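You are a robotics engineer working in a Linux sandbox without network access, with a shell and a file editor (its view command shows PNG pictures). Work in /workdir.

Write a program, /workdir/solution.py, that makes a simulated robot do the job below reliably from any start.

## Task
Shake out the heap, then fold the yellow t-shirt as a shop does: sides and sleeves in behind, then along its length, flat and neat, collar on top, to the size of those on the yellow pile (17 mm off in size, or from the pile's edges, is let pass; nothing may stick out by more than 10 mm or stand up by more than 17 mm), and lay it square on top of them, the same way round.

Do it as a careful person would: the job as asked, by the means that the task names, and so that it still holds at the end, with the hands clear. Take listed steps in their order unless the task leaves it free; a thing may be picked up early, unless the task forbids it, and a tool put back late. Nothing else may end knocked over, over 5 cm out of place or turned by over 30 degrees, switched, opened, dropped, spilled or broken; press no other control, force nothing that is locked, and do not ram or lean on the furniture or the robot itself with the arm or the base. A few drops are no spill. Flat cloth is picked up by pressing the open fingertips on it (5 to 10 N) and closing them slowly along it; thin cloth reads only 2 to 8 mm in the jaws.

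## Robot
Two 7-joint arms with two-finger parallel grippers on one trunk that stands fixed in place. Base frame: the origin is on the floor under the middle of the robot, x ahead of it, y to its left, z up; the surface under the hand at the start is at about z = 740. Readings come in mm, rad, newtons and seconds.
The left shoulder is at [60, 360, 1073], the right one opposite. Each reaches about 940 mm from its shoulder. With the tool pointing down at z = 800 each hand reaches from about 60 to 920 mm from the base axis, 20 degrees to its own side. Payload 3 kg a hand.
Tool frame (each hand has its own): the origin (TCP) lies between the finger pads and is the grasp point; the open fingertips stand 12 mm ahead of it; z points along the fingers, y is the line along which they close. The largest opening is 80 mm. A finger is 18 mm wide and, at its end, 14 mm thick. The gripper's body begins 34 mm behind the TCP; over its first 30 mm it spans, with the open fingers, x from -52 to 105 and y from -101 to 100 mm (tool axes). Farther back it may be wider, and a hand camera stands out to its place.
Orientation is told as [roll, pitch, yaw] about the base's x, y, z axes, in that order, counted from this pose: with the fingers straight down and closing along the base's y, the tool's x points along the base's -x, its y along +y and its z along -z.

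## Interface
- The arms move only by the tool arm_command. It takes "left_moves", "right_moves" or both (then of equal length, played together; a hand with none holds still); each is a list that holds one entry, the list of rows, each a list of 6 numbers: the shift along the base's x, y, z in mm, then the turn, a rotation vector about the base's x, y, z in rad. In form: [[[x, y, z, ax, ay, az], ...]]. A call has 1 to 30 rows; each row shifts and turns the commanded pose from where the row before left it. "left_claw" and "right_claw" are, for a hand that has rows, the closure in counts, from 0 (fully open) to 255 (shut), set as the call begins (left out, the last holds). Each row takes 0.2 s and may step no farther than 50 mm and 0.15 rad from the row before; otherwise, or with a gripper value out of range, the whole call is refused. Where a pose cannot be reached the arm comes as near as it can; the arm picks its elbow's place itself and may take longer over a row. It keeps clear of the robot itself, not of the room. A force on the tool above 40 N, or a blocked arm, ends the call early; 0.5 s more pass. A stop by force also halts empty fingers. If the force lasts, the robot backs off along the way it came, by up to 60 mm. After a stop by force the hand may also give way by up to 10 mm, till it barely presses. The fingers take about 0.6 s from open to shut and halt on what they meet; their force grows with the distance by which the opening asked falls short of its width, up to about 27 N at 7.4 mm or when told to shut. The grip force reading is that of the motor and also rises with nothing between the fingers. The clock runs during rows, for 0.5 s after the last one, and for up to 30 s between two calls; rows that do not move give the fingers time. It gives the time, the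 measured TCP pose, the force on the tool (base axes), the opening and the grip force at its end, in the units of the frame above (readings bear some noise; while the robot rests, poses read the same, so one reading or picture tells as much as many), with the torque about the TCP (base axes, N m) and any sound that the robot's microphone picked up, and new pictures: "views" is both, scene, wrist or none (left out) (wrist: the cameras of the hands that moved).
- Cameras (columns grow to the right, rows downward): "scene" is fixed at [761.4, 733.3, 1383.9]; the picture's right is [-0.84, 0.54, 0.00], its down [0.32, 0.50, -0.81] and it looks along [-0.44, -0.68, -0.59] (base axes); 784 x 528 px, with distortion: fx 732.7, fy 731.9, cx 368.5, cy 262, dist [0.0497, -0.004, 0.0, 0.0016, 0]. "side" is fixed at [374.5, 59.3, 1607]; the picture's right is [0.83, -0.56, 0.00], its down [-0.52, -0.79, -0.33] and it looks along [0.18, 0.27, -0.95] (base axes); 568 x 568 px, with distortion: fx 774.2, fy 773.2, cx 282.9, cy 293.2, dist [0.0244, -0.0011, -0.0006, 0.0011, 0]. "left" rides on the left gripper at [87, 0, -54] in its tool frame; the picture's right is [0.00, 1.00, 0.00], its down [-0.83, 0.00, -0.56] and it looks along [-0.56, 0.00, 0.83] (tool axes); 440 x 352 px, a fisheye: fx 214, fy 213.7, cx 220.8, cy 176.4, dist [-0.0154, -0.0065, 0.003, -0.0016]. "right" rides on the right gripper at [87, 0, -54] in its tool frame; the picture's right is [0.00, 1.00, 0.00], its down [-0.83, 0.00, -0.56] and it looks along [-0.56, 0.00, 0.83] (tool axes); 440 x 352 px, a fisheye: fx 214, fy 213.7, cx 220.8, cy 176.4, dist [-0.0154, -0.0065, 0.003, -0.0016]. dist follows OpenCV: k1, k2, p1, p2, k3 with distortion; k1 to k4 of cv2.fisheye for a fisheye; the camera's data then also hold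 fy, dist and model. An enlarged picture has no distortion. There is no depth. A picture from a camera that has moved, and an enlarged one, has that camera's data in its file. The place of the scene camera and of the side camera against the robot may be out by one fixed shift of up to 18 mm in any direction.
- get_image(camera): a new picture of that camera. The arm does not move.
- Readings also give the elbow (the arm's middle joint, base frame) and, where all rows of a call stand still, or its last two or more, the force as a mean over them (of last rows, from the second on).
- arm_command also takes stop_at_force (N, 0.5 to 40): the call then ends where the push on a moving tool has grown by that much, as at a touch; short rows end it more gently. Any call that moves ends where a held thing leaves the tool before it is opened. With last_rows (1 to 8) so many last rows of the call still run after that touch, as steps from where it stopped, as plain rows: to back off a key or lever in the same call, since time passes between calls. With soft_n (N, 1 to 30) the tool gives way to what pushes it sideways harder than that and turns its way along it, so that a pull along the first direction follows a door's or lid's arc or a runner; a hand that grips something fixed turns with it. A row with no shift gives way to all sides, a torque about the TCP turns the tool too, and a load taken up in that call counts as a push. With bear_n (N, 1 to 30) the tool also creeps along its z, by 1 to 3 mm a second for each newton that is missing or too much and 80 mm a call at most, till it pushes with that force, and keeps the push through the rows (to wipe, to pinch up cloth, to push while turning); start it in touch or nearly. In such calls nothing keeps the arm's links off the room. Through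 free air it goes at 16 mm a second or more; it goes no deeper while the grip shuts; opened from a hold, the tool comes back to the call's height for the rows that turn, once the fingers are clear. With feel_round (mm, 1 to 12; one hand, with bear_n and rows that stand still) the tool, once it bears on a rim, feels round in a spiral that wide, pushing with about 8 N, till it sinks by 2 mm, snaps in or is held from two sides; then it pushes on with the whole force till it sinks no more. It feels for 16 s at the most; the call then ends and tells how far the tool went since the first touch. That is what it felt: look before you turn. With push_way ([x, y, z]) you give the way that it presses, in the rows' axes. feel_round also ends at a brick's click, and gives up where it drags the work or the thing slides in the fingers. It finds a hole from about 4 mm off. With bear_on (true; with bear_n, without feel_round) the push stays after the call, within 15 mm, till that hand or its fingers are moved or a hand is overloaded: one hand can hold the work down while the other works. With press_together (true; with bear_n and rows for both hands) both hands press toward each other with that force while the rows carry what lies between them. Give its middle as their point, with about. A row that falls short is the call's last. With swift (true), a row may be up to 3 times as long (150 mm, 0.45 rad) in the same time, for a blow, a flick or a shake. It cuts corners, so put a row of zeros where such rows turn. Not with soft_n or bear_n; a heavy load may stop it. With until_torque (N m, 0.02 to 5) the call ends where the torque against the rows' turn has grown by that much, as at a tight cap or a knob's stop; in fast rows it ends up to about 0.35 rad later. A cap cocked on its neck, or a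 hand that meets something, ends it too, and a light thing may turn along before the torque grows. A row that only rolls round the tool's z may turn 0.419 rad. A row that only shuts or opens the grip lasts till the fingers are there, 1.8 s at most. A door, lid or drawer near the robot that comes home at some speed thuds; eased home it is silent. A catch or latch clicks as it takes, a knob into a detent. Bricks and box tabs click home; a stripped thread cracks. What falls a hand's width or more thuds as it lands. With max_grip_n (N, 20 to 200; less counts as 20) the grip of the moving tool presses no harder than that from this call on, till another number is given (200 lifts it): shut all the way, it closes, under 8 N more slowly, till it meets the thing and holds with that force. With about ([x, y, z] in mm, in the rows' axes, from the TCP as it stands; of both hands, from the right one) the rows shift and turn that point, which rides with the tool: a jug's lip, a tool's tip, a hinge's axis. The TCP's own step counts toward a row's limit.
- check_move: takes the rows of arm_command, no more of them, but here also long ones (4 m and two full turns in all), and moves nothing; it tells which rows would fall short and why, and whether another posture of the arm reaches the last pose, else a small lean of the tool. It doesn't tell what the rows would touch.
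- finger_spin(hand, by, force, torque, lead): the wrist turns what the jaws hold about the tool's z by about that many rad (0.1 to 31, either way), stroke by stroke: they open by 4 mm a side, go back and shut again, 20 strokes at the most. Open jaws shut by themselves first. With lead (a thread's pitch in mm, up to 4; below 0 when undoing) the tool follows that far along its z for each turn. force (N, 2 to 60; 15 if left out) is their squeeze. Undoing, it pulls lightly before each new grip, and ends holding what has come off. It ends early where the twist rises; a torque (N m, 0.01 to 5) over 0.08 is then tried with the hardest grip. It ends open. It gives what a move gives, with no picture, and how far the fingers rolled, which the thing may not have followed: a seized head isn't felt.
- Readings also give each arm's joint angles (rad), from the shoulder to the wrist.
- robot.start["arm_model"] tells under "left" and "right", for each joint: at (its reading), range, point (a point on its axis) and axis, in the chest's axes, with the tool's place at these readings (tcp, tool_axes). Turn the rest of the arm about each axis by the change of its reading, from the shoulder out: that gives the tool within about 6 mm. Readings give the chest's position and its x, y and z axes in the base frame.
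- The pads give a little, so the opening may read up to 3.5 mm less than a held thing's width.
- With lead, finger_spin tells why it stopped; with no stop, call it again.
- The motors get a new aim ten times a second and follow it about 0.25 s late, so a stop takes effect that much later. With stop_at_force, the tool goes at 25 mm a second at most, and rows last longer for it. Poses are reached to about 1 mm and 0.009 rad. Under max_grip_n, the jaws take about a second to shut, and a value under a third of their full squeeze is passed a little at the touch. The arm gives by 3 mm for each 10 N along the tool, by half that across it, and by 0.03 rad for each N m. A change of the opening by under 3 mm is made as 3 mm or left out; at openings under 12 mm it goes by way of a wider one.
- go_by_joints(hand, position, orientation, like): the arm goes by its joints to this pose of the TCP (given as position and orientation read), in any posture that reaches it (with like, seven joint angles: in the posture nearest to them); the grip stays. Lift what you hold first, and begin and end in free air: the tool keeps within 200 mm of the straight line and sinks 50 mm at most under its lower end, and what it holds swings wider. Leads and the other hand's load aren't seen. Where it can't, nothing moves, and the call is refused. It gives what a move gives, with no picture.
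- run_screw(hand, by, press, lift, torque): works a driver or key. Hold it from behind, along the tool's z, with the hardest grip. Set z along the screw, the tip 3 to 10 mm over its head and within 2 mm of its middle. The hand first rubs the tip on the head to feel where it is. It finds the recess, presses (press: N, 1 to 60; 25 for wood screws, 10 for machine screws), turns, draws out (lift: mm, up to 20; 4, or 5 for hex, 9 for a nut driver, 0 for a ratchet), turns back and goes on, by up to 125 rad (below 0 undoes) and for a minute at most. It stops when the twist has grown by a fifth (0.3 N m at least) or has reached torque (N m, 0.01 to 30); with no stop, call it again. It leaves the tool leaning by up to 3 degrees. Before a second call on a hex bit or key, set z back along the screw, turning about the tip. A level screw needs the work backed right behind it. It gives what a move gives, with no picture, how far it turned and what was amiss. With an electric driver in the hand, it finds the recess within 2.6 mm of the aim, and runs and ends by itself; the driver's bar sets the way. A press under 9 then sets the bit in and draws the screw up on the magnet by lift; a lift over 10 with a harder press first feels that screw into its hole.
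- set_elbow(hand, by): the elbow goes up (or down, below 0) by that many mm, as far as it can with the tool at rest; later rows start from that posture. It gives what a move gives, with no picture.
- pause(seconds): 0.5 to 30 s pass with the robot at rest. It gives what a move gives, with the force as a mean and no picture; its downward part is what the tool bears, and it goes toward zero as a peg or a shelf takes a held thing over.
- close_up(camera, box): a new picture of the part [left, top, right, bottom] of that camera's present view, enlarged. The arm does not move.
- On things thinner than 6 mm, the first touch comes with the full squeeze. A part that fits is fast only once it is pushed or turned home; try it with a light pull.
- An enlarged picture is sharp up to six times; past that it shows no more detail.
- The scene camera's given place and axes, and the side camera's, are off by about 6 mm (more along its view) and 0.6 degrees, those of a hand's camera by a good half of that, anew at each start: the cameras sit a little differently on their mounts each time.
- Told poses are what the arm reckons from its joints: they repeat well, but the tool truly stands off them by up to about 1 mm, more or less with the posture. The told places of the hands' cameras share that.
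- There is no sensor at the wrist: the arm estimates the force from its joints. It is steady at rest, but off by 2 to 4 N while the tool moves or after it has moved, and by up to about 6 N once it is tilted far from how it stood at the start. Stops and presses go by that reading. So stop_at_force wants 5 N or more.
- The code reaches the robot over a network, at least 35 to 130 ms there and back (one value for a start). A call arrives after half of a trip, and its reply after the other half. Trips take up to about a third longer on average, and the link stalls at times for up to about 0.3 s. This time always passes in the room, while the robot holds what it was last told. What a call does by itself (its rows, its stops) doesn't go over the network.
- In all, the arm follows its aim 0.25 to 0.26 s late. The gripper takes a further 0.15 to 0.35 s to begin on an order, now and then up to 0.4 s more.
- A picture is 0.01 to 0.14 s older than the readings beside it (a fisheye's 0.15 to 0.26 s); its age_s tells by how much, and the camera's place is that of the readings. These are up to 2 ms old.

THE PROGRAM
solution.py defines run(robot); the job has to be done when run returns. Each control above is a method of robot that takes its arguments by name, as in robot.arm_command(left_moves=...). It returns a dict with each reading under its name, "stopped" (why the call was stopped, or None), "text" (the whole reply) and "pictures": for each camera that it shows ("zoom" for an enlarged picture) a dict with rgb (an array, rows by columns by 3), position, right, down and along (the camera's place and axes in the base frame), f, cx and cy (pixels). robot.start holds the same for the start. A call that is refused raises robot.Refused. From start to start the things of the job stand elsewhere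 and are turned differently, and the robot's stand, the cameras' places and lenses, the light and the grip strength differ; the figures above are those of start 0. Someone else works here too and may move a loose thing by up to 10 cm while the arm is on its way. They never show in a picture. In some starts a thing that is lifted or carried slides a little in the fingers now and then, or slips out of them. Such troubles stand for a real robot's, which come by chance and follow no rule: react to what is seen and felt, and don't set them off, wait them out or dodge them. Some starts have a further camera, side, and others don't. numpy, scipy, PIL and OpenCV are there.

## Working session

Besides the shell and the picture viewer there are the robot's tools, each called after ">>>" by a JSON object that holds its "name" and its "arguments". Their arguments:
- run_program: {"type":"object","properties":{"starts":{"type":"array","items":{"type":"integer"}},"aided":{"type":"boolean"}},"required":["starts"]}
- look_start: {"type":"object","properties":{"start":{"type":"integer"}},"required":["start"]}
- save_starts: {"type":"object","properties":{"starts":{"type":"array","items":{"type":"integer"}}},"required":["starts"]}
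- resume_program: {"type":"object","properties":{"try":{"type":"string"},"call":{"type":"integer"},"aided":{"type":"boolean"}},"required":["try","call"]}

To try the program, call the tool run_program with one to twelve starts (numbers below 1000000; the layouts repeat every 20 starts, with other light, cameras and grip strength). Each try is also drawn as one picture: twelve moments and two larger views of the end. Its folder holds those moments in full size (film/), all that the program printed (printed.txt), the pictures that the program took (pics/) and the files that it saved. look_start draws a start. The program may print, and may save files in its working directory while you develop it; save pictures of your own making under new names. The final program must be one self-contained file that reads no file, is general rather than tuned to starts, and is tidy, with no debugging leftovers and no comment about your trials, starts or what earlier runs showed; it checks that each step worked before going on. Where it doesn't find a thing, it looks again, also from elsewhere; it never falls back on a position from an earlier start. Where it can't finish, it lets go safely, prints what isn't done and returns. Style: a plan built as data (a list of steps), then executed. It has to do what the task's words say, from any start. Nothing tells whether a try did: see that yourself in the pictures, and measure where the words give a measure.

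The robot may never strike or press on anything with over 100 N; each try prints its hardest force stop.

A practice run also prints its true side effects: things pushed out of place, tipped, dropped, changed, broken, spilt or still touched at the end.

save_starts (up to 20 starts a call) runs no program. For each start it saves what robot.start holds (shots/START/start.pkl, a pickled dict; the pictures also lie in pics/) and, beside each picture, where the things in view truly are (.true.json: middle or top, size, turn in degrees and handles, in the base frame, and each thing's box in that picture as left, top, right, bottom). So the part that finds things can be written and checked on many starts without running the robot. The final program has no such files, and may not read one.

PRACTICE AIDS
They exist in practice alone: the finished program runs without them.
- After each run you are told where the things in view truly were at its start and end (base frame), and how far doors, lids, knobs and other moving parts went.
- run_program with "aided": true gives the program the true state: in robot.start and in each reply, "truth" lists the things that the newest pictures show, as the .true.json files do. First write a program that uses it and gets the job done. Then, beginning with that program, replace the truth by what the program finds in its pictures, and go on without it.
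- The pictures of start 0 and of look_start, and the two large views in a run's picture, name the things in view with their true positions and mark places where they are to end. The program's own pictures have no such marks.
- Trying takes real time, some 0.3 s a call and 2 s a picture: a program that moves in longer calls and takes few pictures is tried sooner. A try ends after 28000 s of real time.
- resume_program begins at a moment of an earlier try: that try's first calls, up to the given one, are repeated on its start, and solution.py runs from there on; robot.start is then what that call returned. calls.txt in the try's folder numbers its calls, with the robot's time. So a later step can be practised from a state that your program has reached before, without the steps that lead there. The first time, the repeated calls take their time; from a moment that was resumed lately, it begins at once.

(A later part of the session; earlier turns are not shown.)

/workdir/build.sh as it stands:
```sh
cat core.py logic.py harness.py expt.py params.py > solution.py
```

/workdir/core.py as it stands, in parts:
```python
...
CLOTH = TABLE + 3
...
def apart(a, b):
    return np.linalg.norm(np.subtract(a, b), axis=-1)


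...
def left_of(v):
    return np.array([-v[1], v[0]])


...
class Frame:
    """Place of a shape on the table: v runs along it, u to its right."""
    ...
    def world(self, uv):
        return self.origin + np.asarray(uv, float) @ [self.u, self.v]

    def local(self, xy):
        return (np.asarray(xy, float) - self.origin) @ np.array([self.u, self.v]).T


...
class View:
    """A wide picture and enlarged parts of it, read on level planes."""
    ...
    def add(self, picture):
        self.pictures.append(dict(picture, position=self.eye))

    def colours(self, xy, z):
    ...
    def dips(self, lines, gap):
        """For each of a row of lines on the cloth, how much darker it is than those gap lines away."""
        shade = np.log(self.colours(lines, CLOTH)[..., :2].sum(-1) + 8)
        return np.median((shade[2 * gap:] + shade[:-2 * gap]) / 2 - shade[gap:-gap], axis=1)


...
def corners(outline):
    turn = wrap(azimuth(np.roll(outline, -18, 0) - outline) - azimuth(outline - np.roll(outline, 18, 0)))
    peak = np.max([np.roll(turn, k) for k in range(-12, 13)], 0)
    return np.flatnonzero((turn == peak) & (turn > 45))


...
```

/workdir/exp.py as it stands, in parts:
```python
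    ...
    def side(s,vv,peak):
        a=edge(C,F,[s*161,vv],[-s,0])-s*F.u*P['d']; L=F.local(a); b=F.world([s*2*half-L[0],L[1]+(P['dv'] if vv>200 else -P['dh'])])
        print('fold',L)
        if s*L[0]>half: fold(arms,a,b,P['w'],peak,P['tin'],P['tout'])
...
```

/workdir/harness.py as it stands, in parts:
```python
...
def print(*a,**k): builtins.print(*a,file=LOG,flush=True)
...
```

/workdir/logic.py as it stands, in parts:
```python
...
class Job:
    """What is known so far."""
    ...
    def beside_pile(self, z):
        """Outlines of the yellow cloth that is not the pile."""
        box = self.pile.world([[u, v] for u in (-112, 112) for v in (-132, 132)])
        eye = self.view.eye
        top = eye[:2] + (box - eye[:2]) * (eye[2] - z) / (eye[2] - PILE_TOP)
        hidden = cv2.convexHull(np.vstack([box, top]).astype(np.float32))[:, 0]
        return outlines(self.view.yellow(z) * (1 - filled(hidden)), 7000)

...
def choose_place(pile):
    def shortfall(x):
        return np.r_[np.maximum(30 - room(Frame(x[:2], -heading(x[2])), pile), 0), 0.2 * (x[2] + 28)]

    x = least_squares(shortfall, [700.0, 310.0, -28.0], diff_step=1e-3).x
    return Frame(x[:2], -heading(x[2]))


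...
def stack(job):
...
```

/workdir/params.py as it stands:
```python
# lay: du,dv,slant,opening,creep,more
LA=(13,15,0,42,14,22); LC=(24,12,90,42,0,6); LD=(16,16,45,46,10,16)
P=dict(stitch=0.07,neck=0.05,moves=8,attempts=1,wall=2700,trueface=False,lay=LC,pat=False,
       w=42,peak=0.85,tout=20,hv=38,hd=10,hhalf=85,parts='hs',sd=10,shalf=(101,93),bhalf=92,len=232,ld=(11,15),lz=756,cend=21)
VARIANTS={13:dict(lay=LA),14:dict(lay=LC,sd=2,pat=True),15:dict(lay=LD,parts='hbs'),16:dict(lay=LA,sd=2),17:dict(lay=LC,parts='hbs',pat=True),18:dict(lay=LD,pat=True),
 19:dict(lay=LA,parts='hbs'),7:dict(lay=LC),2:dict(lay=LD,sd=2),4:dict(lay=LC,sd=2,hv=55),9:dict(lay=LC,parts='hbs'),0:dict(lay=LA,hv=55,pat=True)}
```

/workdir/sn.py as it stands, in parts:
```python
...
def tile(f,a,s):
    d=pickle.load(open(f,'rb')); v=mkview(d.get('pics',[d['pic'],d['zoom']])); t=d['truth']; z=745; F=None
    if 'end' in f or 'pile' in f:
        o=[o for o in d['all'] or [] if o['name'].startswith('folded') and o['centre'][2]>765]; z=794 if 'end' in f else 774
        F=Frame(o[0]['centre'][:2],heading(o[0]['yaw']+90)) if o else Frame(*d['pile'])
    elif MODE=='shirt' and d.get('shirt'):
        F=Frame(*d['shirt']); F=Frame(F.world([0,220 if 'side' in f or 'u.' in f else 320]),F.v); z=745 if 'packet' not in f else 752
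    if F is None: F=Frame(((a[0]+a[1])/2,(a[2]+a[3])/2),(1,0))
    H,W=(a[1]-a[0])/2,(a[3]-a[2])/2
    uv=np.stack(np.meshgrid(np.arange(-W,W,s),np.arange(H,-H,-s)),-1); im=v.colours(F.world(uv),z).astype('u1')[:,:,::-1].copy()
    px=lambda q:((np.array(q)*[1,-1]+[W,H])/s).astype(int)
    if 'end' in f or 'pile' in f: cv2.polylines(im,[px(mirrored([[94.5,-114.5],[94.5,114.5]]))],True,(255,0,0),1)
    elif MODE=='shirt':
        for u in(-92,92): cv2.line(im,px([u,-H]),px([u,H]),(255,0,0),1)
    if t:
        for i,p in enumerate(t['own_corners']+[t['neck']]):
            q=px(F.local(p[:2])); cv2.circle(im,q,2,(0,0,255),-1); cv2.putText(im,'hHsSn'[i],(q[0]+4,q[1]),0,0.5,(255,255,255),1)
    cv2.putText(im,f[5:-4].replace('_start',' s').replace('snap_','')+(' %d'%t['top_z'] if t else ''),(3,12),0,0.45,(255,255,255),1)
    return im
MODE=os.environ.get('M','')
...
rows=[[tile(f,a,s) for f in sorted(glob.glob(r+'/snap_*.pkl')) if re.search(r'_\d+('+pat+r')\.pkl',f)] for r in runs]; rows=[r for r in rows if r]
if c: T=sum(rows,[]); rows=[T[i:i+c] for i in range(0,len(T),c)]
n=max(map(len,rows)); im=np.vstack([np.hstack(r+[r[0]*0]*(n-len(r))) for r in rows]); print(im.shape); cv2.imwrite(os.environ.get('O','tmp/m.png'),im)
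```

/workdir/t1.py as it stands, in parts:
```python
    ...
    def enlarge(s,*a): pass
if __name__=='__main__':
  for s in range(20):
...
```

View /workdir/tmp/m.png

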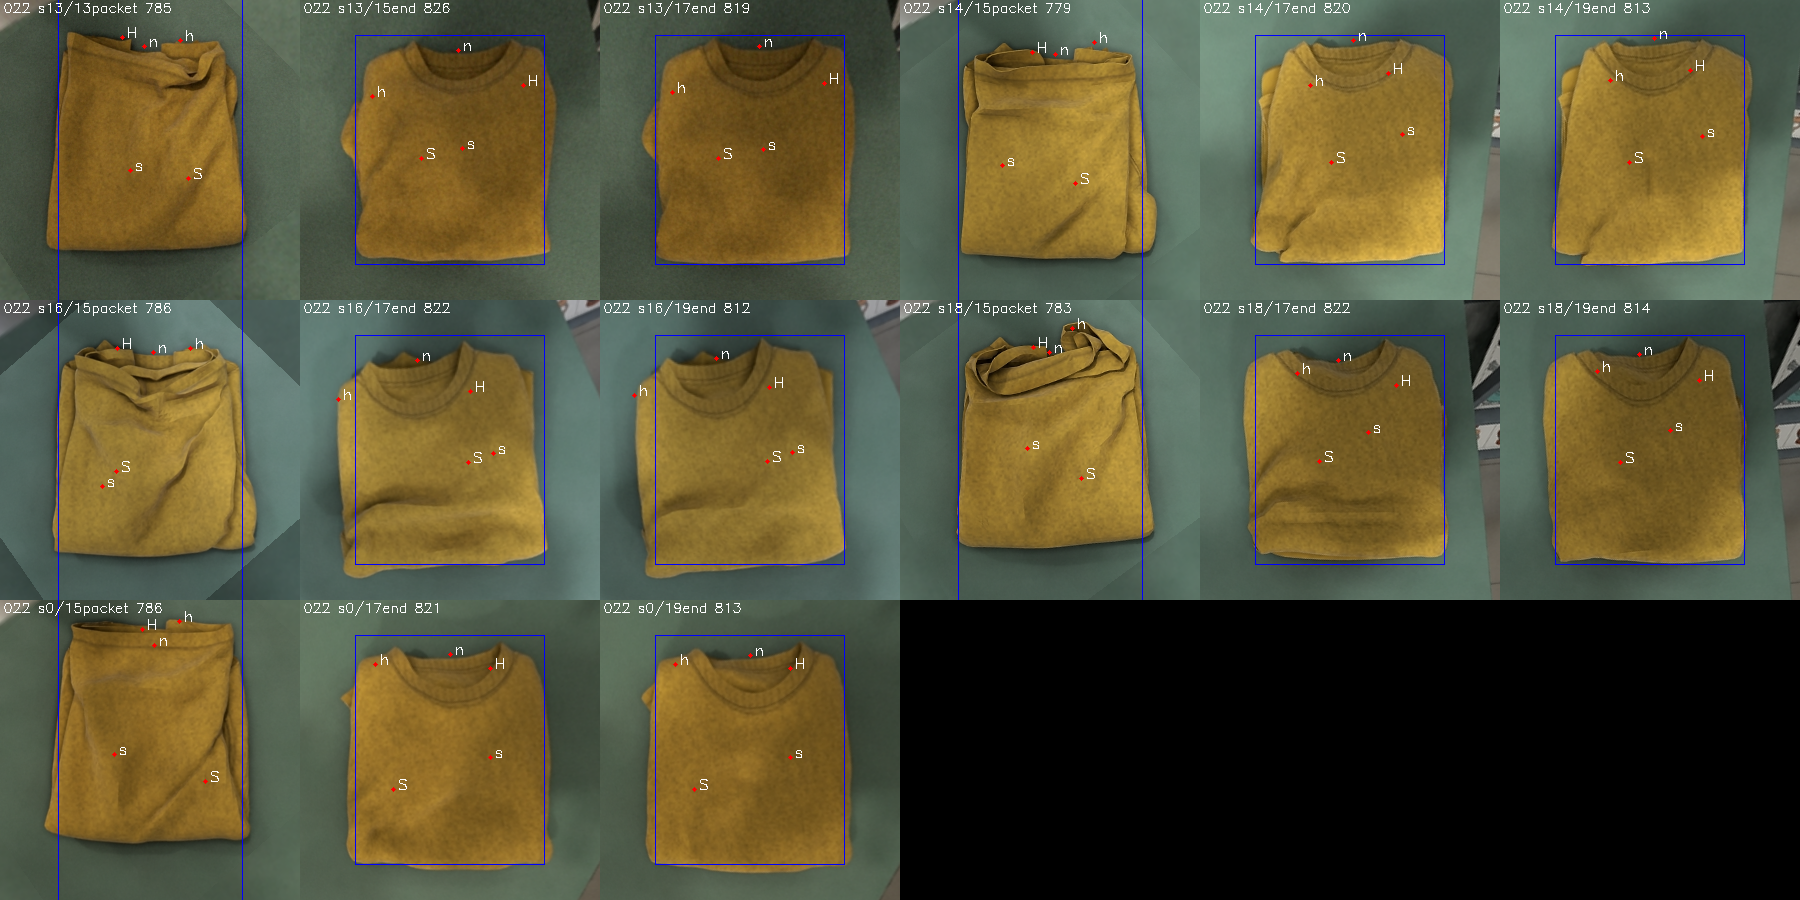

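```bash
cd /workdir && python3 sn.py 022 0 2.8 u 4,7,9,15,17,19; for d in runs/022_start*; do echo $d $(stat -c '%y' $d/log.txt | cut -c12-19) $(grep SNAP $d/log.txt | tail -1 | cut -c1-50); done
```

```text
(1332, 1944, 3)
runs/022_start0 22:18:38 SNAP 19 end call 184 wall 1604 {'lies_open': 0.28,
runs/022_start13 22:17:21 SNAP 17 end call 166 wall 1559 {'lies_open': 0.29,
runs/022_start14 22:19:34 SNAP 19 end call 184 wall 1700 {'lies_open': 0.28,
runs/022_start15 22:18:42 SNAP 10 u call 101 wall 1448 {'lies_open': 0.34, '
runs/022_start16 22:24:01 SNAP 19 end call 191 wall 1961 {'lies_open': 0.3,
runs/022_start17 22:23:38 SNAP 10 u call 104 wall 1804 {'lies_open': 0.44, '
runs/022_start18 22:20:18 SNAP 19 end call 184 wall 1702 {'lies_open': 0.27,
runs/022_start19 22:14:44 SNAP 10 u call 102 wall 1169 {'lies_open': 0.5, 't
runs/022_start2 22:12:38 SNAP 11 side call 105 wall 1198 {'lies_open': 0.51
runs/022_start4 22:21:10 SNAP 10 u call 102 wall 1631 {'lies_open': 0.44, '
runs/022_start7 22:12:07 SNAP 10 u call 110 wall 920 {'lies_open': 0.8, 'to
runs/022_start9 22:18:10 SNAP 10 u call 104 wall 1460 {'lies_open': 0.85, '
```

View /workdir/tmp/m.png

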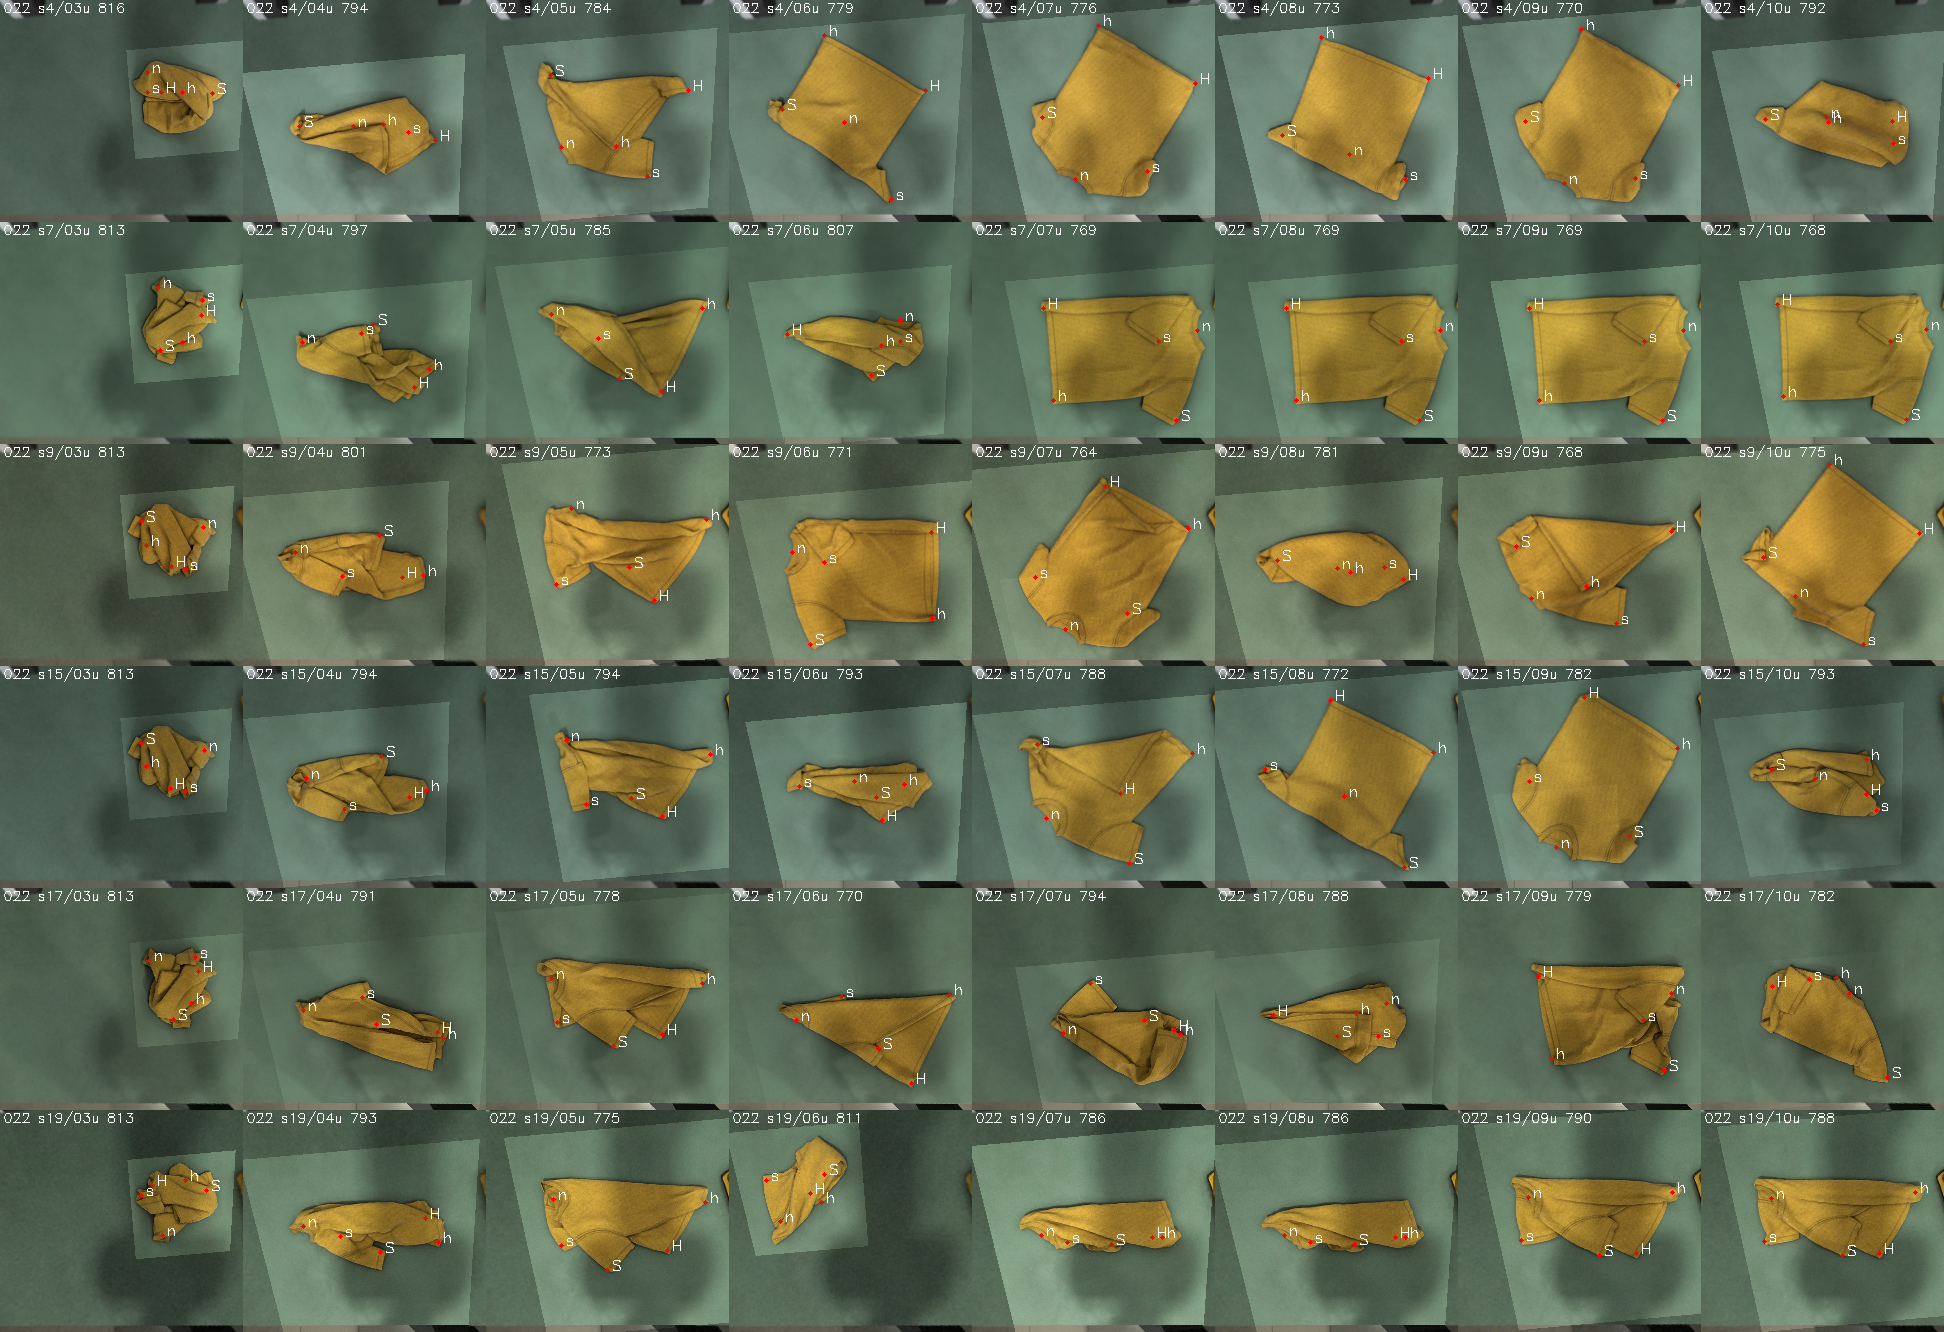

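```bash
cd /workdir && cat > fl.py <<'EOF'
import sys,re
src=open('sn.py').read()
src=src.replace("if c: T=sum","rows=[[tile(f,a,s) for f in ([sorted(glob.glob(r+'/snap_*u.pkl'))[-1]]+sorted(glob.glob(r+'/snap_*side.pkl'))+sorted(glob.glob(r+'/snap_*packet.pkl')))] for r in runs]\nif c: T=sum")
src=src.replace("elif MODE=='shirt' and d.get('shirt'):","elif 'u.' in f and t: h=np.array(t['own_corners'])[:2,:2].mean(0); F=Frame(h,np.array(t['neck'][:2])-h); F=Frame(F.world([0,220]),F.v)\n    elif MODE=='shirt' and d.get('shirt'):")
exec(src)
EOF
M=shirt python3 fl.py 022 0 1.7 side 13,14,16,18,0,2 0 480 0 480
```

```text
(1698, 1981, 3)
```

View /workdir/tmp/m.png

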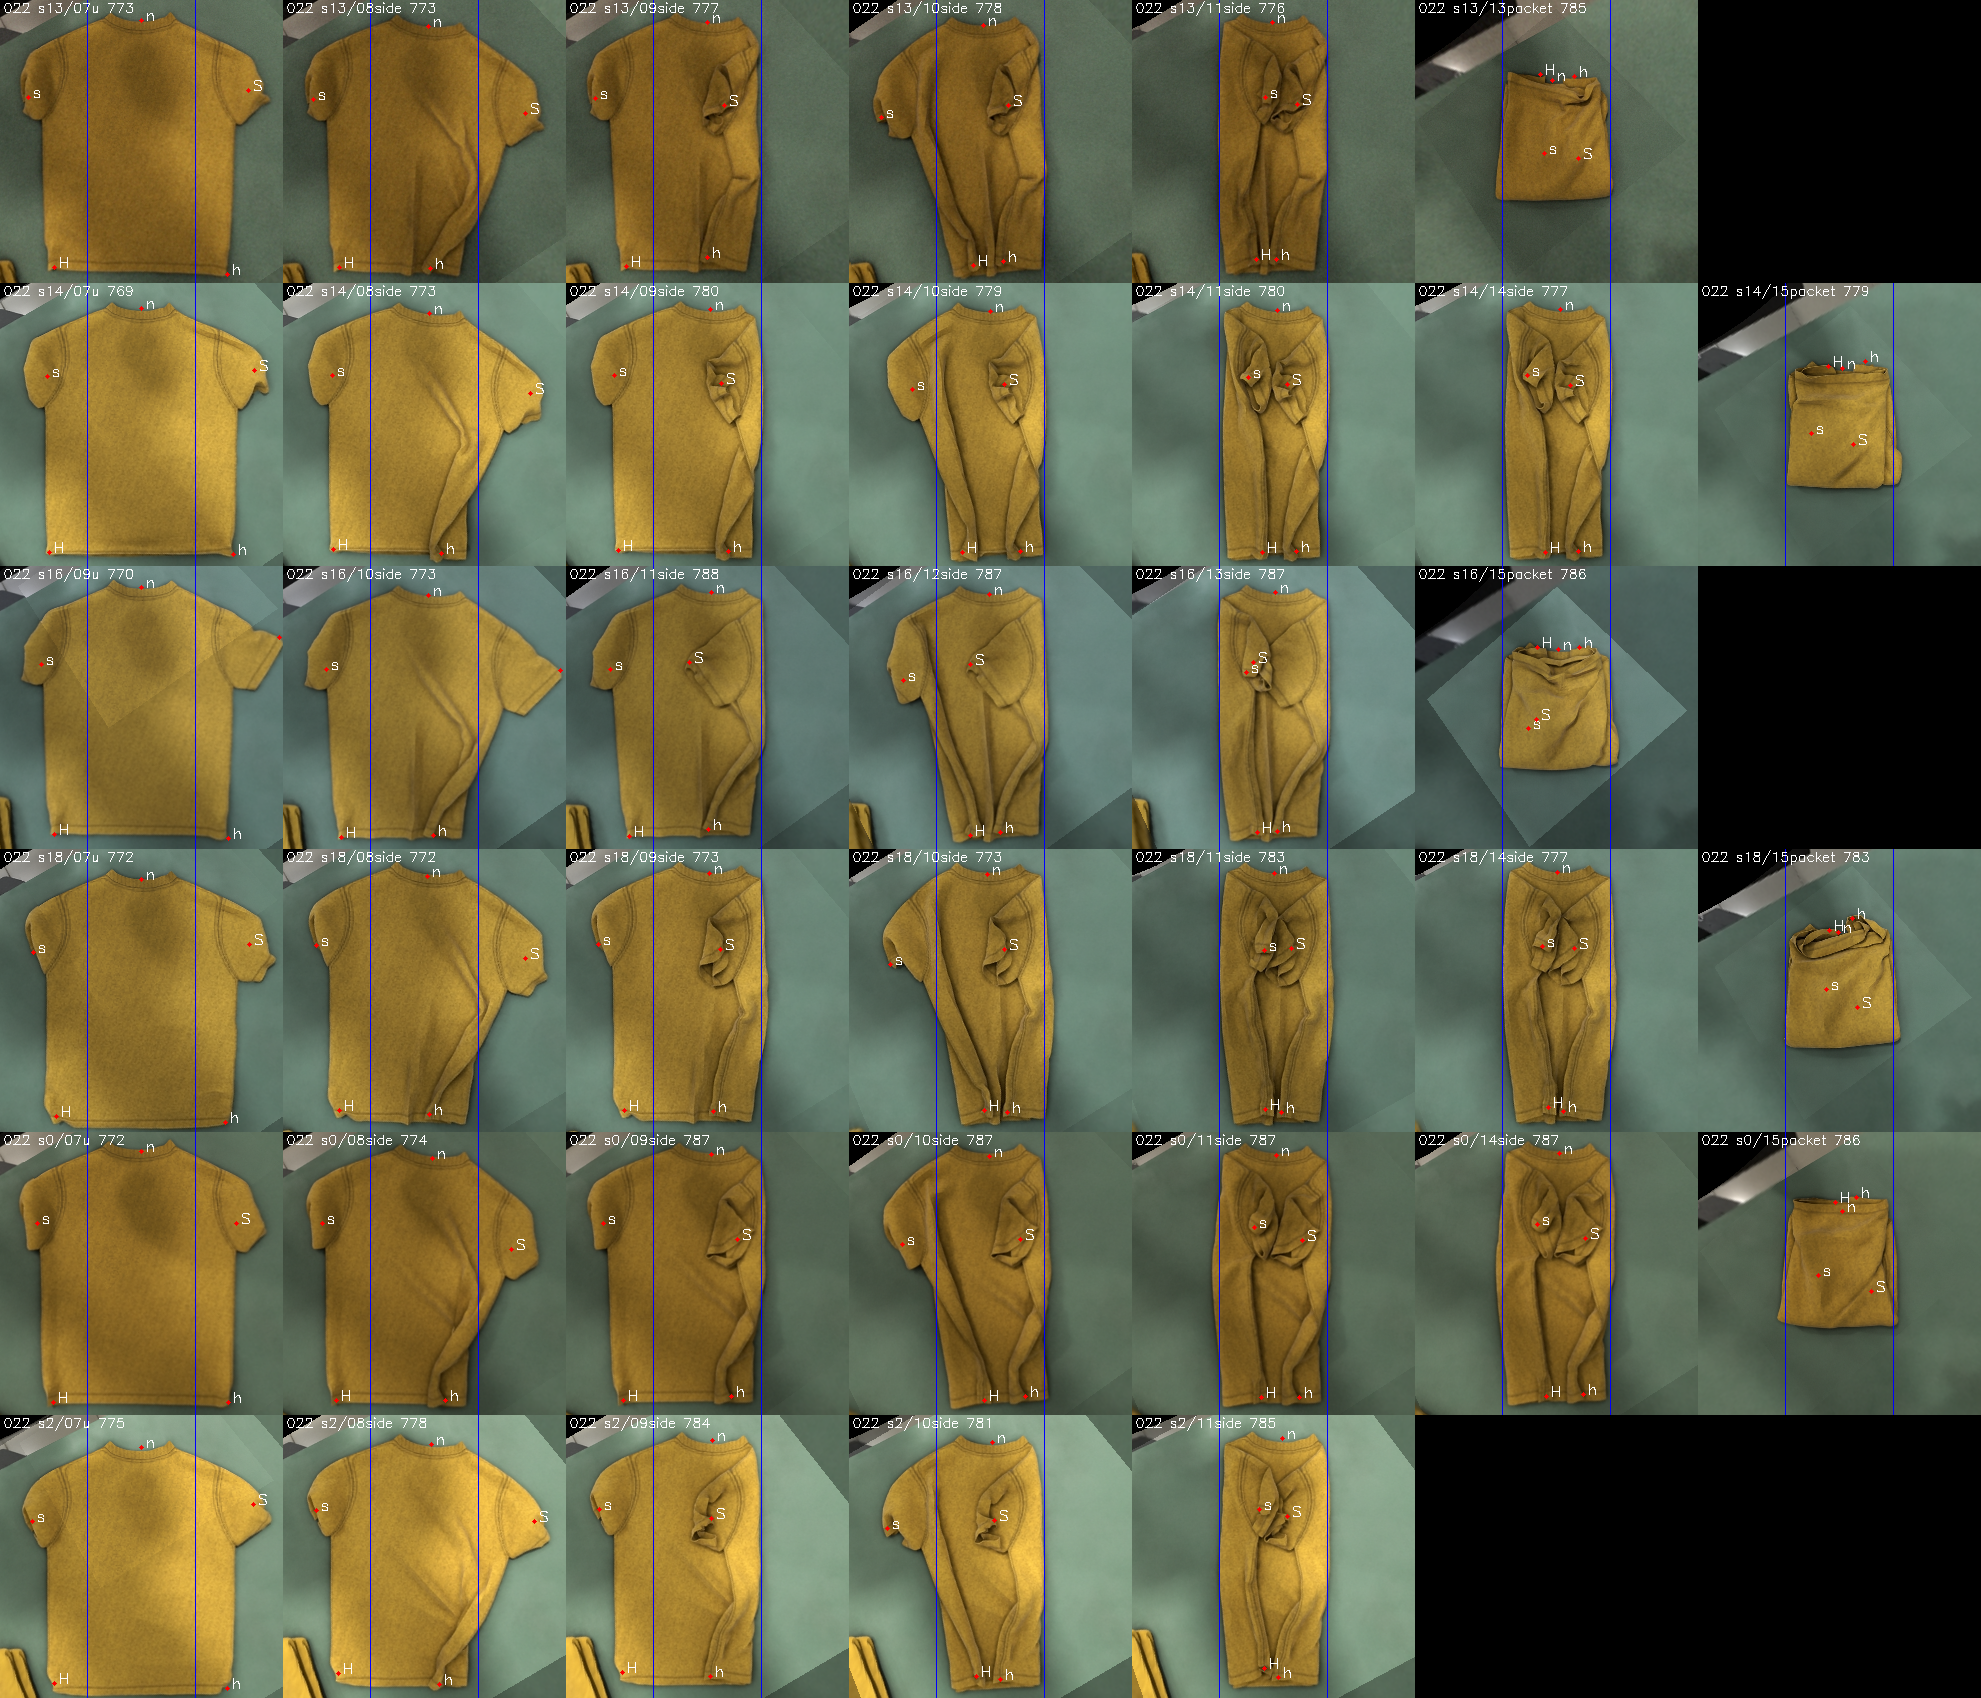

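```bash
cd /workdir && cat ends.py; python3 ends.py 022; grep -A12 "STEREO strip" runs/022_start2/log.txt | cut -c1-200
```

```text
import cv2,glob,numpy as np,sys
T=[]
for r in sorted(glob.glob(f'runs/{sys.argv[1]}_*'),key=lambda r:(len(r),r)):
    if not glob.glob(r+'/snap_*end.pkl') and len(sys.argv)<3: continue
    f=sorted(glob.glob(r+'/film/*.png'))[-1]; im=cv2.imread(f); b,g,rr=np.moveaxis(im.astype(float),-1,0)
    m=((rr-b)>.36*(rr+b))&(rr>g)&(rr>50); n,l,st,c=cv2.connectedComponentsWithStats(m.astype('u1'))
    if n<2: continue
    k=1+np.argmax(st[1:,4]); x,y=c[k]; z=2.0
    t=cv2.warpAffine(im,np.array([[z,0,225-z*x],[0,z,150-z*y]]),(450,300),flags=cv2.INTER_CUBIC); cv2.putText(t,r[9:],(5,20),0,.6,(255,255,255),1); T.append(t)
T+=[T[0]*0]*(-len(T)%4)
cv2.imwrite('tmp/m.png',np.vstack([np.hstack(T[i:i+4]) for i in range(0,len(T),4)])); print(len(T))
8
STEREO strip top 785.0
 [114 6s] t=220.1 stopped in row 6 (right hand): the force on the tool passed its limit at 40 N (the reading |l [730 354 768] F[ 0  1 -1] o44.0 |r [676 238 770] F[ 0  0 -1] o43.5
Could not fold the shirt along its length: a hand could not get to the cloth.
 [115 13s] t=221.7  |l [730 354 768] F[ 0  1 -1] o50.0
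 [116 7s] t=222.7  |r [676 238 770] F[0 0 0] o49.7
 [117 6s] t=224.2  |l [729 354 930] F[-2  1  0] o50.0 |r [676 239 930] F[-1  0  0] o49.7
 [118 1s] t=225.4  |l [729 354 930] F[-2  1 -1] o79.9 |r [676 239 930] F[-1  0  0] o79.7
Not done: fold the shirt along its length; lay it on the pile, collar on top; check; pat; check
```

View /workdir/tmp/m.png

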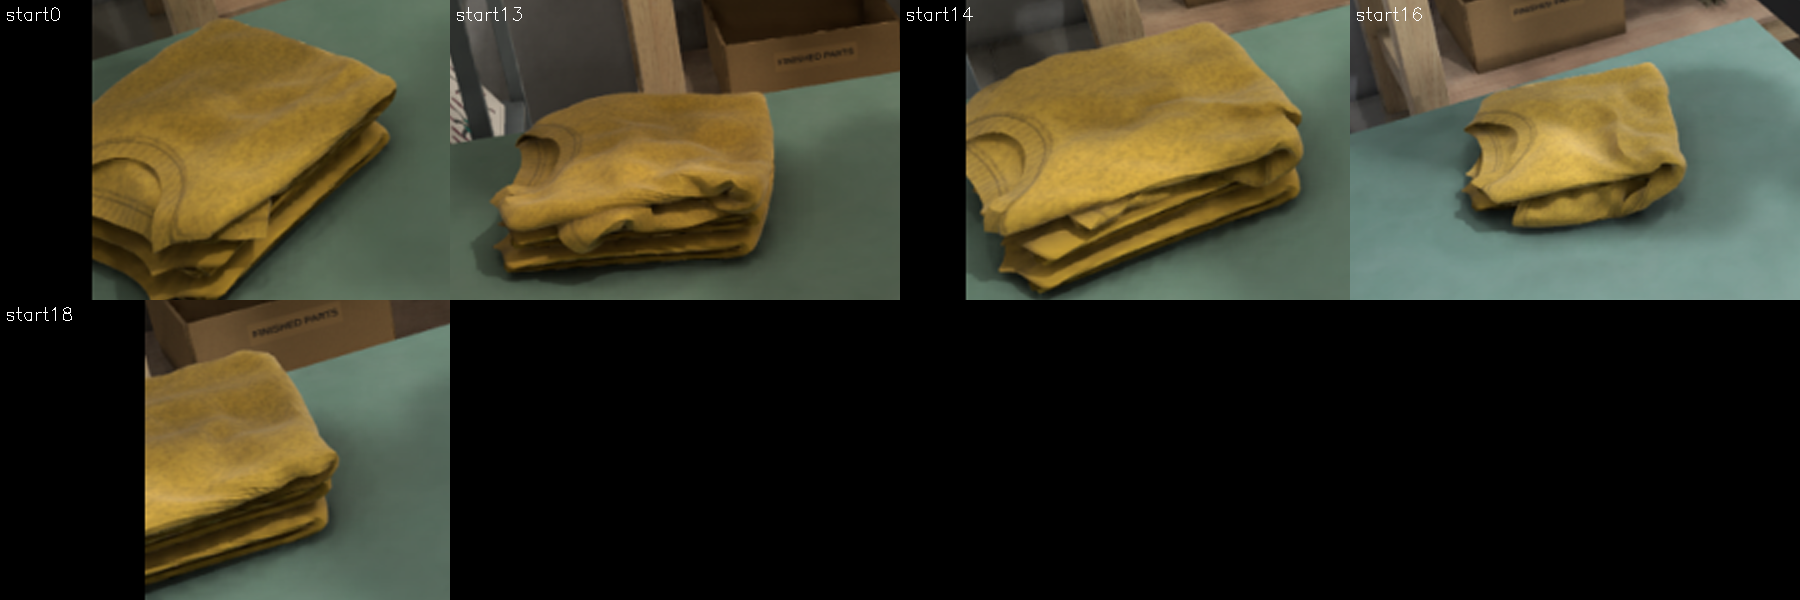

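```bash
cd /workdir && cat > stv.py <<'EOF'
import cv2,numpy as np,sys,glob,pickle
exec(open('core.py').read())
def mk(ps):
    v=View(ps[0],np.zeros(3))
    for p in ps[1:]: v.add(p)
    return v
def heights(views,F,zs,H=150,W=130,s=1.0):
    uv=np.stack(np.meshgrid(np.arange(-W,W,s),np.arange(H,-H,-s)),-1); xy=F.world(uv); sc=[]
    for z in zs:
        T=[]
        for v in views:
            g=np.log(v.colours(xy,z)[...,:2].sum(-1)+8); g=cv2.GaussianBlur(g,(0,0),.8)-cv2.GaussianBlur(g,(0,0),3); T.append(g/np.sqrt(cv2.GaussianBlur(g*g,(0,0),3)+1e-6))
        sc.append(cv2.GaussianBlur(T[0]*T[1],(0,0),5))
    sc=np.array(sc); return zs[sc.argmax(0)],sc.max(0),views[0].colours(xy,np.median(zs))
if __name__=='__main__':
  T=[]
  for f in sorted(glob.glob(f'runs/{sys.argv[1]}*/st_*{sys.argv[2]}.pkl')):
    d=pickle.load(open(f,'rb')); F=Frame(*d['frame']); base=782 if 'end' in f else 740
    h,c,im=heights([mk(p) for p in d['views']],F,np.arange(base-8,base+56,1.0))
    inner=h[50:250,50:210][c[50:250,50:210]>.35]; print(f,'truth',d['truth']['top_z'],'pct',np.percentile(inner,[10,50,90,99]),'conf',np.median(c[50:250,50:210]).round(2))
    col=cv2.applyColorMap(np.clip((h-base)*255/45,0,255).astype('u1'),cv2.COLORMAP_TURBO); col[c<.3]=0
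    t=np.vstack([im[:,:,::-1].astype('u1'),col]).copy(); cv2.putText(t,f[9:-4].replace('start','s')+' %d'%d['truth']['top_z'],(3,12),0,.45,(255,255,255),1); T.append(t)
  n=7; T+=[T[0]*0]*(-len(T)%n); cv2.imwrite('tmp/m.png',np.vstack([np.hstack(T[i:i+n]) for i in range(0,len(T),n)]))
EOF
python3 stv.py 022 end; ls runs | sed 's/_start.*//' | uniq -c | tr '\n' ' '; grep -n "collar" old/*.py | head -20
```

```text
runs/022_start0/st_18end.pkl truth 821.0 pct [798. 812. 820. 823.] conf 0.79
runs/022_start0/st_20end.pkl truth 813.0 pct [802. 812. 818. 829.] conf 0.64
runs/022_start13/st_16end.pkl truth 826.0 pct [787. 800. 812. 815.] conf 0.62
runs/022_start13/st_18end.pkl truth 819.0 pct [793. 804. 812. 817.] conf 0.63
runs/022_start14/st_18end.pkl truth 820.0 pct [794. 804. 811. 813.] conf 0.7
runs/022_start14/st_20end.pkl truth 813.0 pct [780. 787. 793. 795.] conf 0.79
runs/022_start16/st_18end.pkl truth 822.0 pct [784. 802. 809. 829.] conf 0.67
runs/022_start16/st_20end.pkl truth 812.0 pct [781. 791. 797. 809.] conf 0.77
runs/022_start18/st_18end.pkl truth 822.0 pct [802. 814. 821. 824.] conf 0.68
runs/022_start18/st_20end.pkl truth 814.0 pct [788. 796. 801. 802.] conf 0.81
      1 002       1 003       4 004      12 005      12 006       1 007       1 008       6 009       1 010       1 011       1 012       1 013       1 014       1 015       1 016       1 017      12 018       1 019       1 020       1 021      12 022 old/logic_018.py:10:        self.pile = None        # middle of the pile's top shirt, v toward its collar
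old/logic_018.py:12:        self.shirt = None       # middle of the shirt's hem, v toward its collar
old/logic_018.py:301:    collar = Frame(shirt.world([0, end(shirt, job.outline, 1, 0) - 433]), shirt.v)
old/logic_018.py:302:    job.enlarge(collar.world([[-80, 330], [80, 330], [-80, 450], [80, 450]]), CLOTH)
old/logic_018.py:303:    return neckline(job.view, collar) > P["neck"]
old/logic_018.py:484:    ("lay it on the pile, collar on top", stack, ()),
```

View /workdir/tmp/m.png

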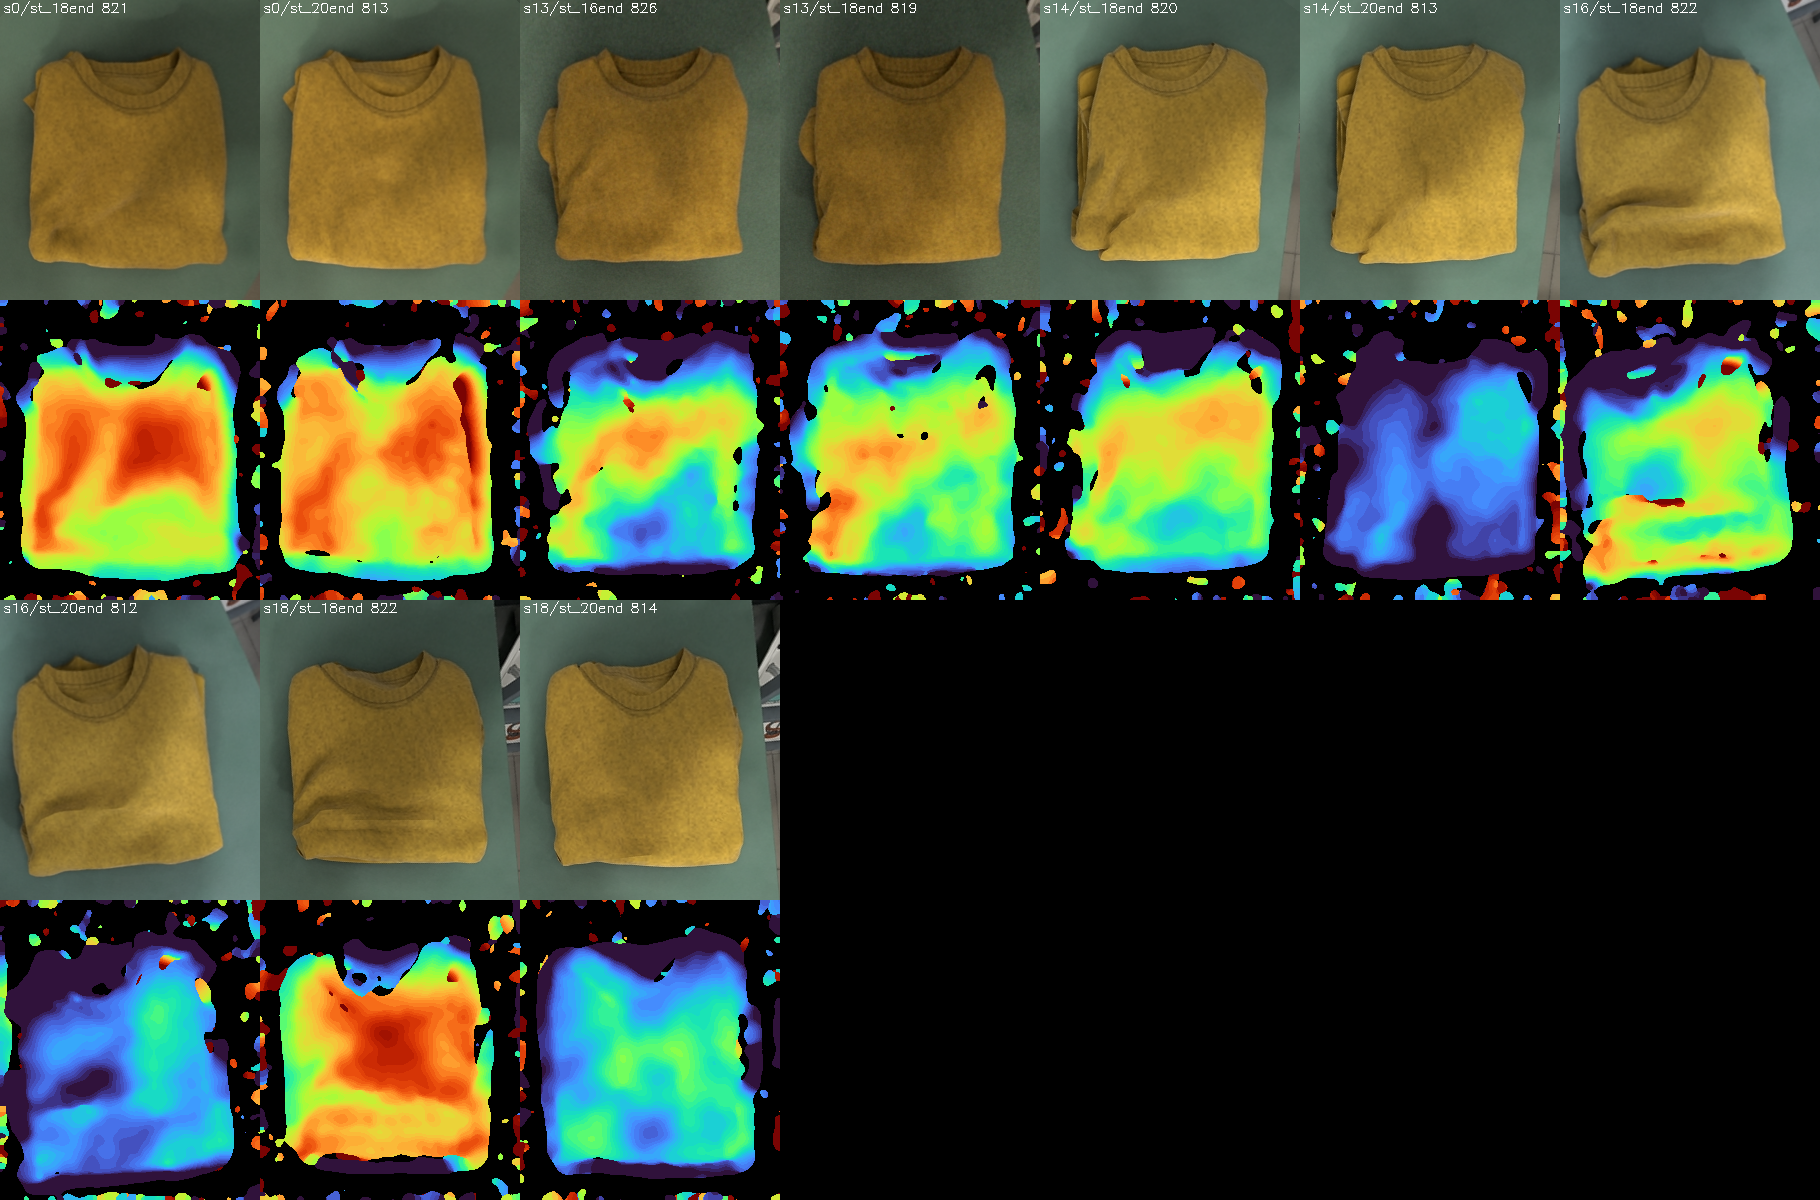

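```bash
cd /workdir && cat > hemtest.py <<'EOF'
import cv2,numpy as np,sys,glob,pickle,builtins
exec(open('core.py').read()); exec(open('params.py').read())
exec(open('logic.py').read())
np.set_printoptions(precision=1,suppress=True)
def load(f):
    d=pickle.load(open(f,'rb')); ps=d.get('pics',[d['pic'],d['zoom']]); v=View(ps[0],np.zeros(3))
    for p in ps[1:]: v.add(p)
    j=Job.__new__(Job); j.view=v; j.pile=Frame(*d['pile']); j.misses=0; j.outline=max(j.beside_pile(CLOTH),key=area); j.place=choose_place(j.pile); return j,d['truth']
if __name__=='__main__':
  R=[]
  for f in sorted(glob.glob('runs/018*/snap_*u.pkl')+glob.glob('runs/022*/snap_*u.pkl')):
    j,t=load(f); o=j.outline; n=len(o); hc=np.array(t['own_corners'])[:2,:2]
    for i in corners(o):
      for k in corners(o):
        w=apart(o[i],o[k])
        if not 150<w<350: continue
        F=Frame((o[i]+o[k])/2,left_of(o[k]-o[i])); e=o[(i+np.arange((k-i)%n))%n]; dev=np.abs(F.local(e)[:,1]).max()
        if dev>40 or len(e)*2>w*1.35: continue
        sides=F.local(o[np.array([i-40,i-75,k+40,k+75])%n]); skew=(np.abs(np.abs(sides[:,0])-w/2)/np.maximum(sides[:,1],1)).max()
        st=j.view.dips(e[12:-12]+np.arange(6,34)[:,None,None]*F.v,6).max()
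        err=min(max(apart(hc[0],o[i]),apart(hc[1],o[k])),max(apart(hc[1],o[i]),apart(hc[0],o[k])))
        R.append((f[5:-4].replace('_start','s').replace('snap_',''),w,dev,skew,st,err))
  for r in sorted(R,key=lambda r:-r[4]):
    old=260<r[1] and r[2]<28 and r[3]<.7 and r[4]>.07
    if (r[4]>.05 or r[5]<45) and not(old and r[5]<45): print(r[0],'w %.0f dev %.0f skew %.1f stitch %.3f err %.0f'%r[1:],'HEM' if r[5]<45 else '','OLD' if old else '')
EOF
python3 hemtest.py
```

```text
018s5/03u w 163 dev 10 skew 1.8 stitch 0.406 err 386  
022s15/06u w 278 dev 15 skew 1.4 stitch 0.367 err 263  
022s13/04u w 294 dev 15 skew 1.5 stitch 0.201 err 299  
018s6/06u w 208 dev 7 skew 1.8 stitch 0.185 err 348  
022s19/09u w 223 dev 13 skew 0.5 stitch 0.160 err 25 HEM 
022s17/05u w 237 dev 17 skew 1.0 stitch 0.152 err 41 HEM 
022s19/10u w 228 dev 10 skew 0.5 stitch 0.148 err 28 HEM 
018s4/07u w 250 dev 8 skew 0.3 stitch 0.137 err 13 HEM 
022s9/05u w 276 dev 14 skew 0.7 stitch 0.135 err 13 HEM 
018s4/07u w 284 dev 35 skew 0.3 stitch 0.129 err 49  
018s2/06u w 266 dev 22 skew 0.7 stitch 0.126 err 38 HEM 
018s2/11u w 286 dev 26 skew 2.2 stitch 0.124 err 13 HEM 
022s7/04u w 164 dev 28 skew 0.7 stitch 0.123 err 74  
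018s2/10u w 287 dev 26 skew 2.2 stitch 0.117 err 12 HEM 
022s0/05u w 202 dev 31 skew 0.3 stitch 0.117 err 222  
018s6/05u w 171 dev 12 skew 1.1 stitch 0.107 err 172  
018s9/10u w 300 dev 27 skew 1.0 stitch 0.103 err 7 HEM 
018s9/09u w 292 dev 22 skew 1.0 stitch 0.101 err 13 HEM 
022s15/06u w 170 dev 17 skew 0.5 stitch 0.100 err 76  
018s9/08u w 295 dev 22 skew 1.0 stitch 0.097 err 12 HEM 
022s15/05u w 231 dev 20 skew 0.7 stitch 0.096 err 12 HEM 
018s9/12u w 292 dev 22 skew 1.0 stitch 0.095 err 14 HEM 
018s9/07u w 297 dev 23 skew 1.0 stitch 0.091 err 12 HEM 
018s9/11u w 291 dev 22 skew 1.0 stitch 0.086 err 16 HEM 
022s9/04u w 252 dev 24 skew 2.0 stitch 0.078 err 201  
022s9/07u w 261 dev 30 skew 5.1 stitch 0.075 err 279  
018s4/08u w 183 dev 26 skew 1.2 stitch 0.072 err 437  
018s2/05u w 161 dev 17 skew 0.7 stitch 0.070 err 346  
018s6/05u w 178 dev 8 skew 1.2 stitch 0.065 err 325  
018s4/06u w 207 dev 10 skew 1.5 stitch 0.063 err 465  
022s15/06u w 288 dev 23 skew 1.0 stitch 0.063 err 282  
018s8/04u w 226 dev 37 skew 72.0 stitch 0.062 err 83  
022s7/10u w 150 dev 18 skew 1.4 stitch 0.059 err 443  
018s10/04u w 196 dev 8 skew 0.9 stitch 0.058 err 85  
018s2/05u w 201 dev 26 skew 0.1 stitch 0.058 err 346  
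018s5/08u w 160 dev 8 skew 1.5 stitch 0.056 err 468  
018s4/06u w 300 dev 31 skew 1.0 stitch 0.055 err 441  
018s10/06u w 175 dev 36 skew 77.6 stitch 0.054 err 144  
018s10/05u w 348 dev 20 skew 1.4 stitch 0.052 err 300  
018s10/03u w 252 dev 33 skew 48.5 stitch 0.052 err 223  
018s6/07u w 276 dev 39 skew 0.8 stitch 0.052 err 412  
018s5/06u w 317 dev 39 skew 1.0 stitch 0.052 err 279  
022s17/04u w 259 dev 34 skew 1.3 stitch 0.050 err 241  
022s19/05u w 213 dev 21 skew 0.7 stitch 0.039 err 41 HEM 
022s14/07u w 313 dev 4 skew 0.1 stitch 0.034 err 4 HEM 
018s4/10u w 268 dev 5 skew 0.3 stitch 0.016 err 11 HEM 
022s4/09u w 315 dev 12 skew 0.1 stitch 0.006 err 11 HEM 
018s4/06u w 276 dev 5 skew 0.2 stitch 0.005 err 13 HEM 
022s4/07u w 308 dev 9 skew 0.1 stitch -0.006 err 7 HEM 
```

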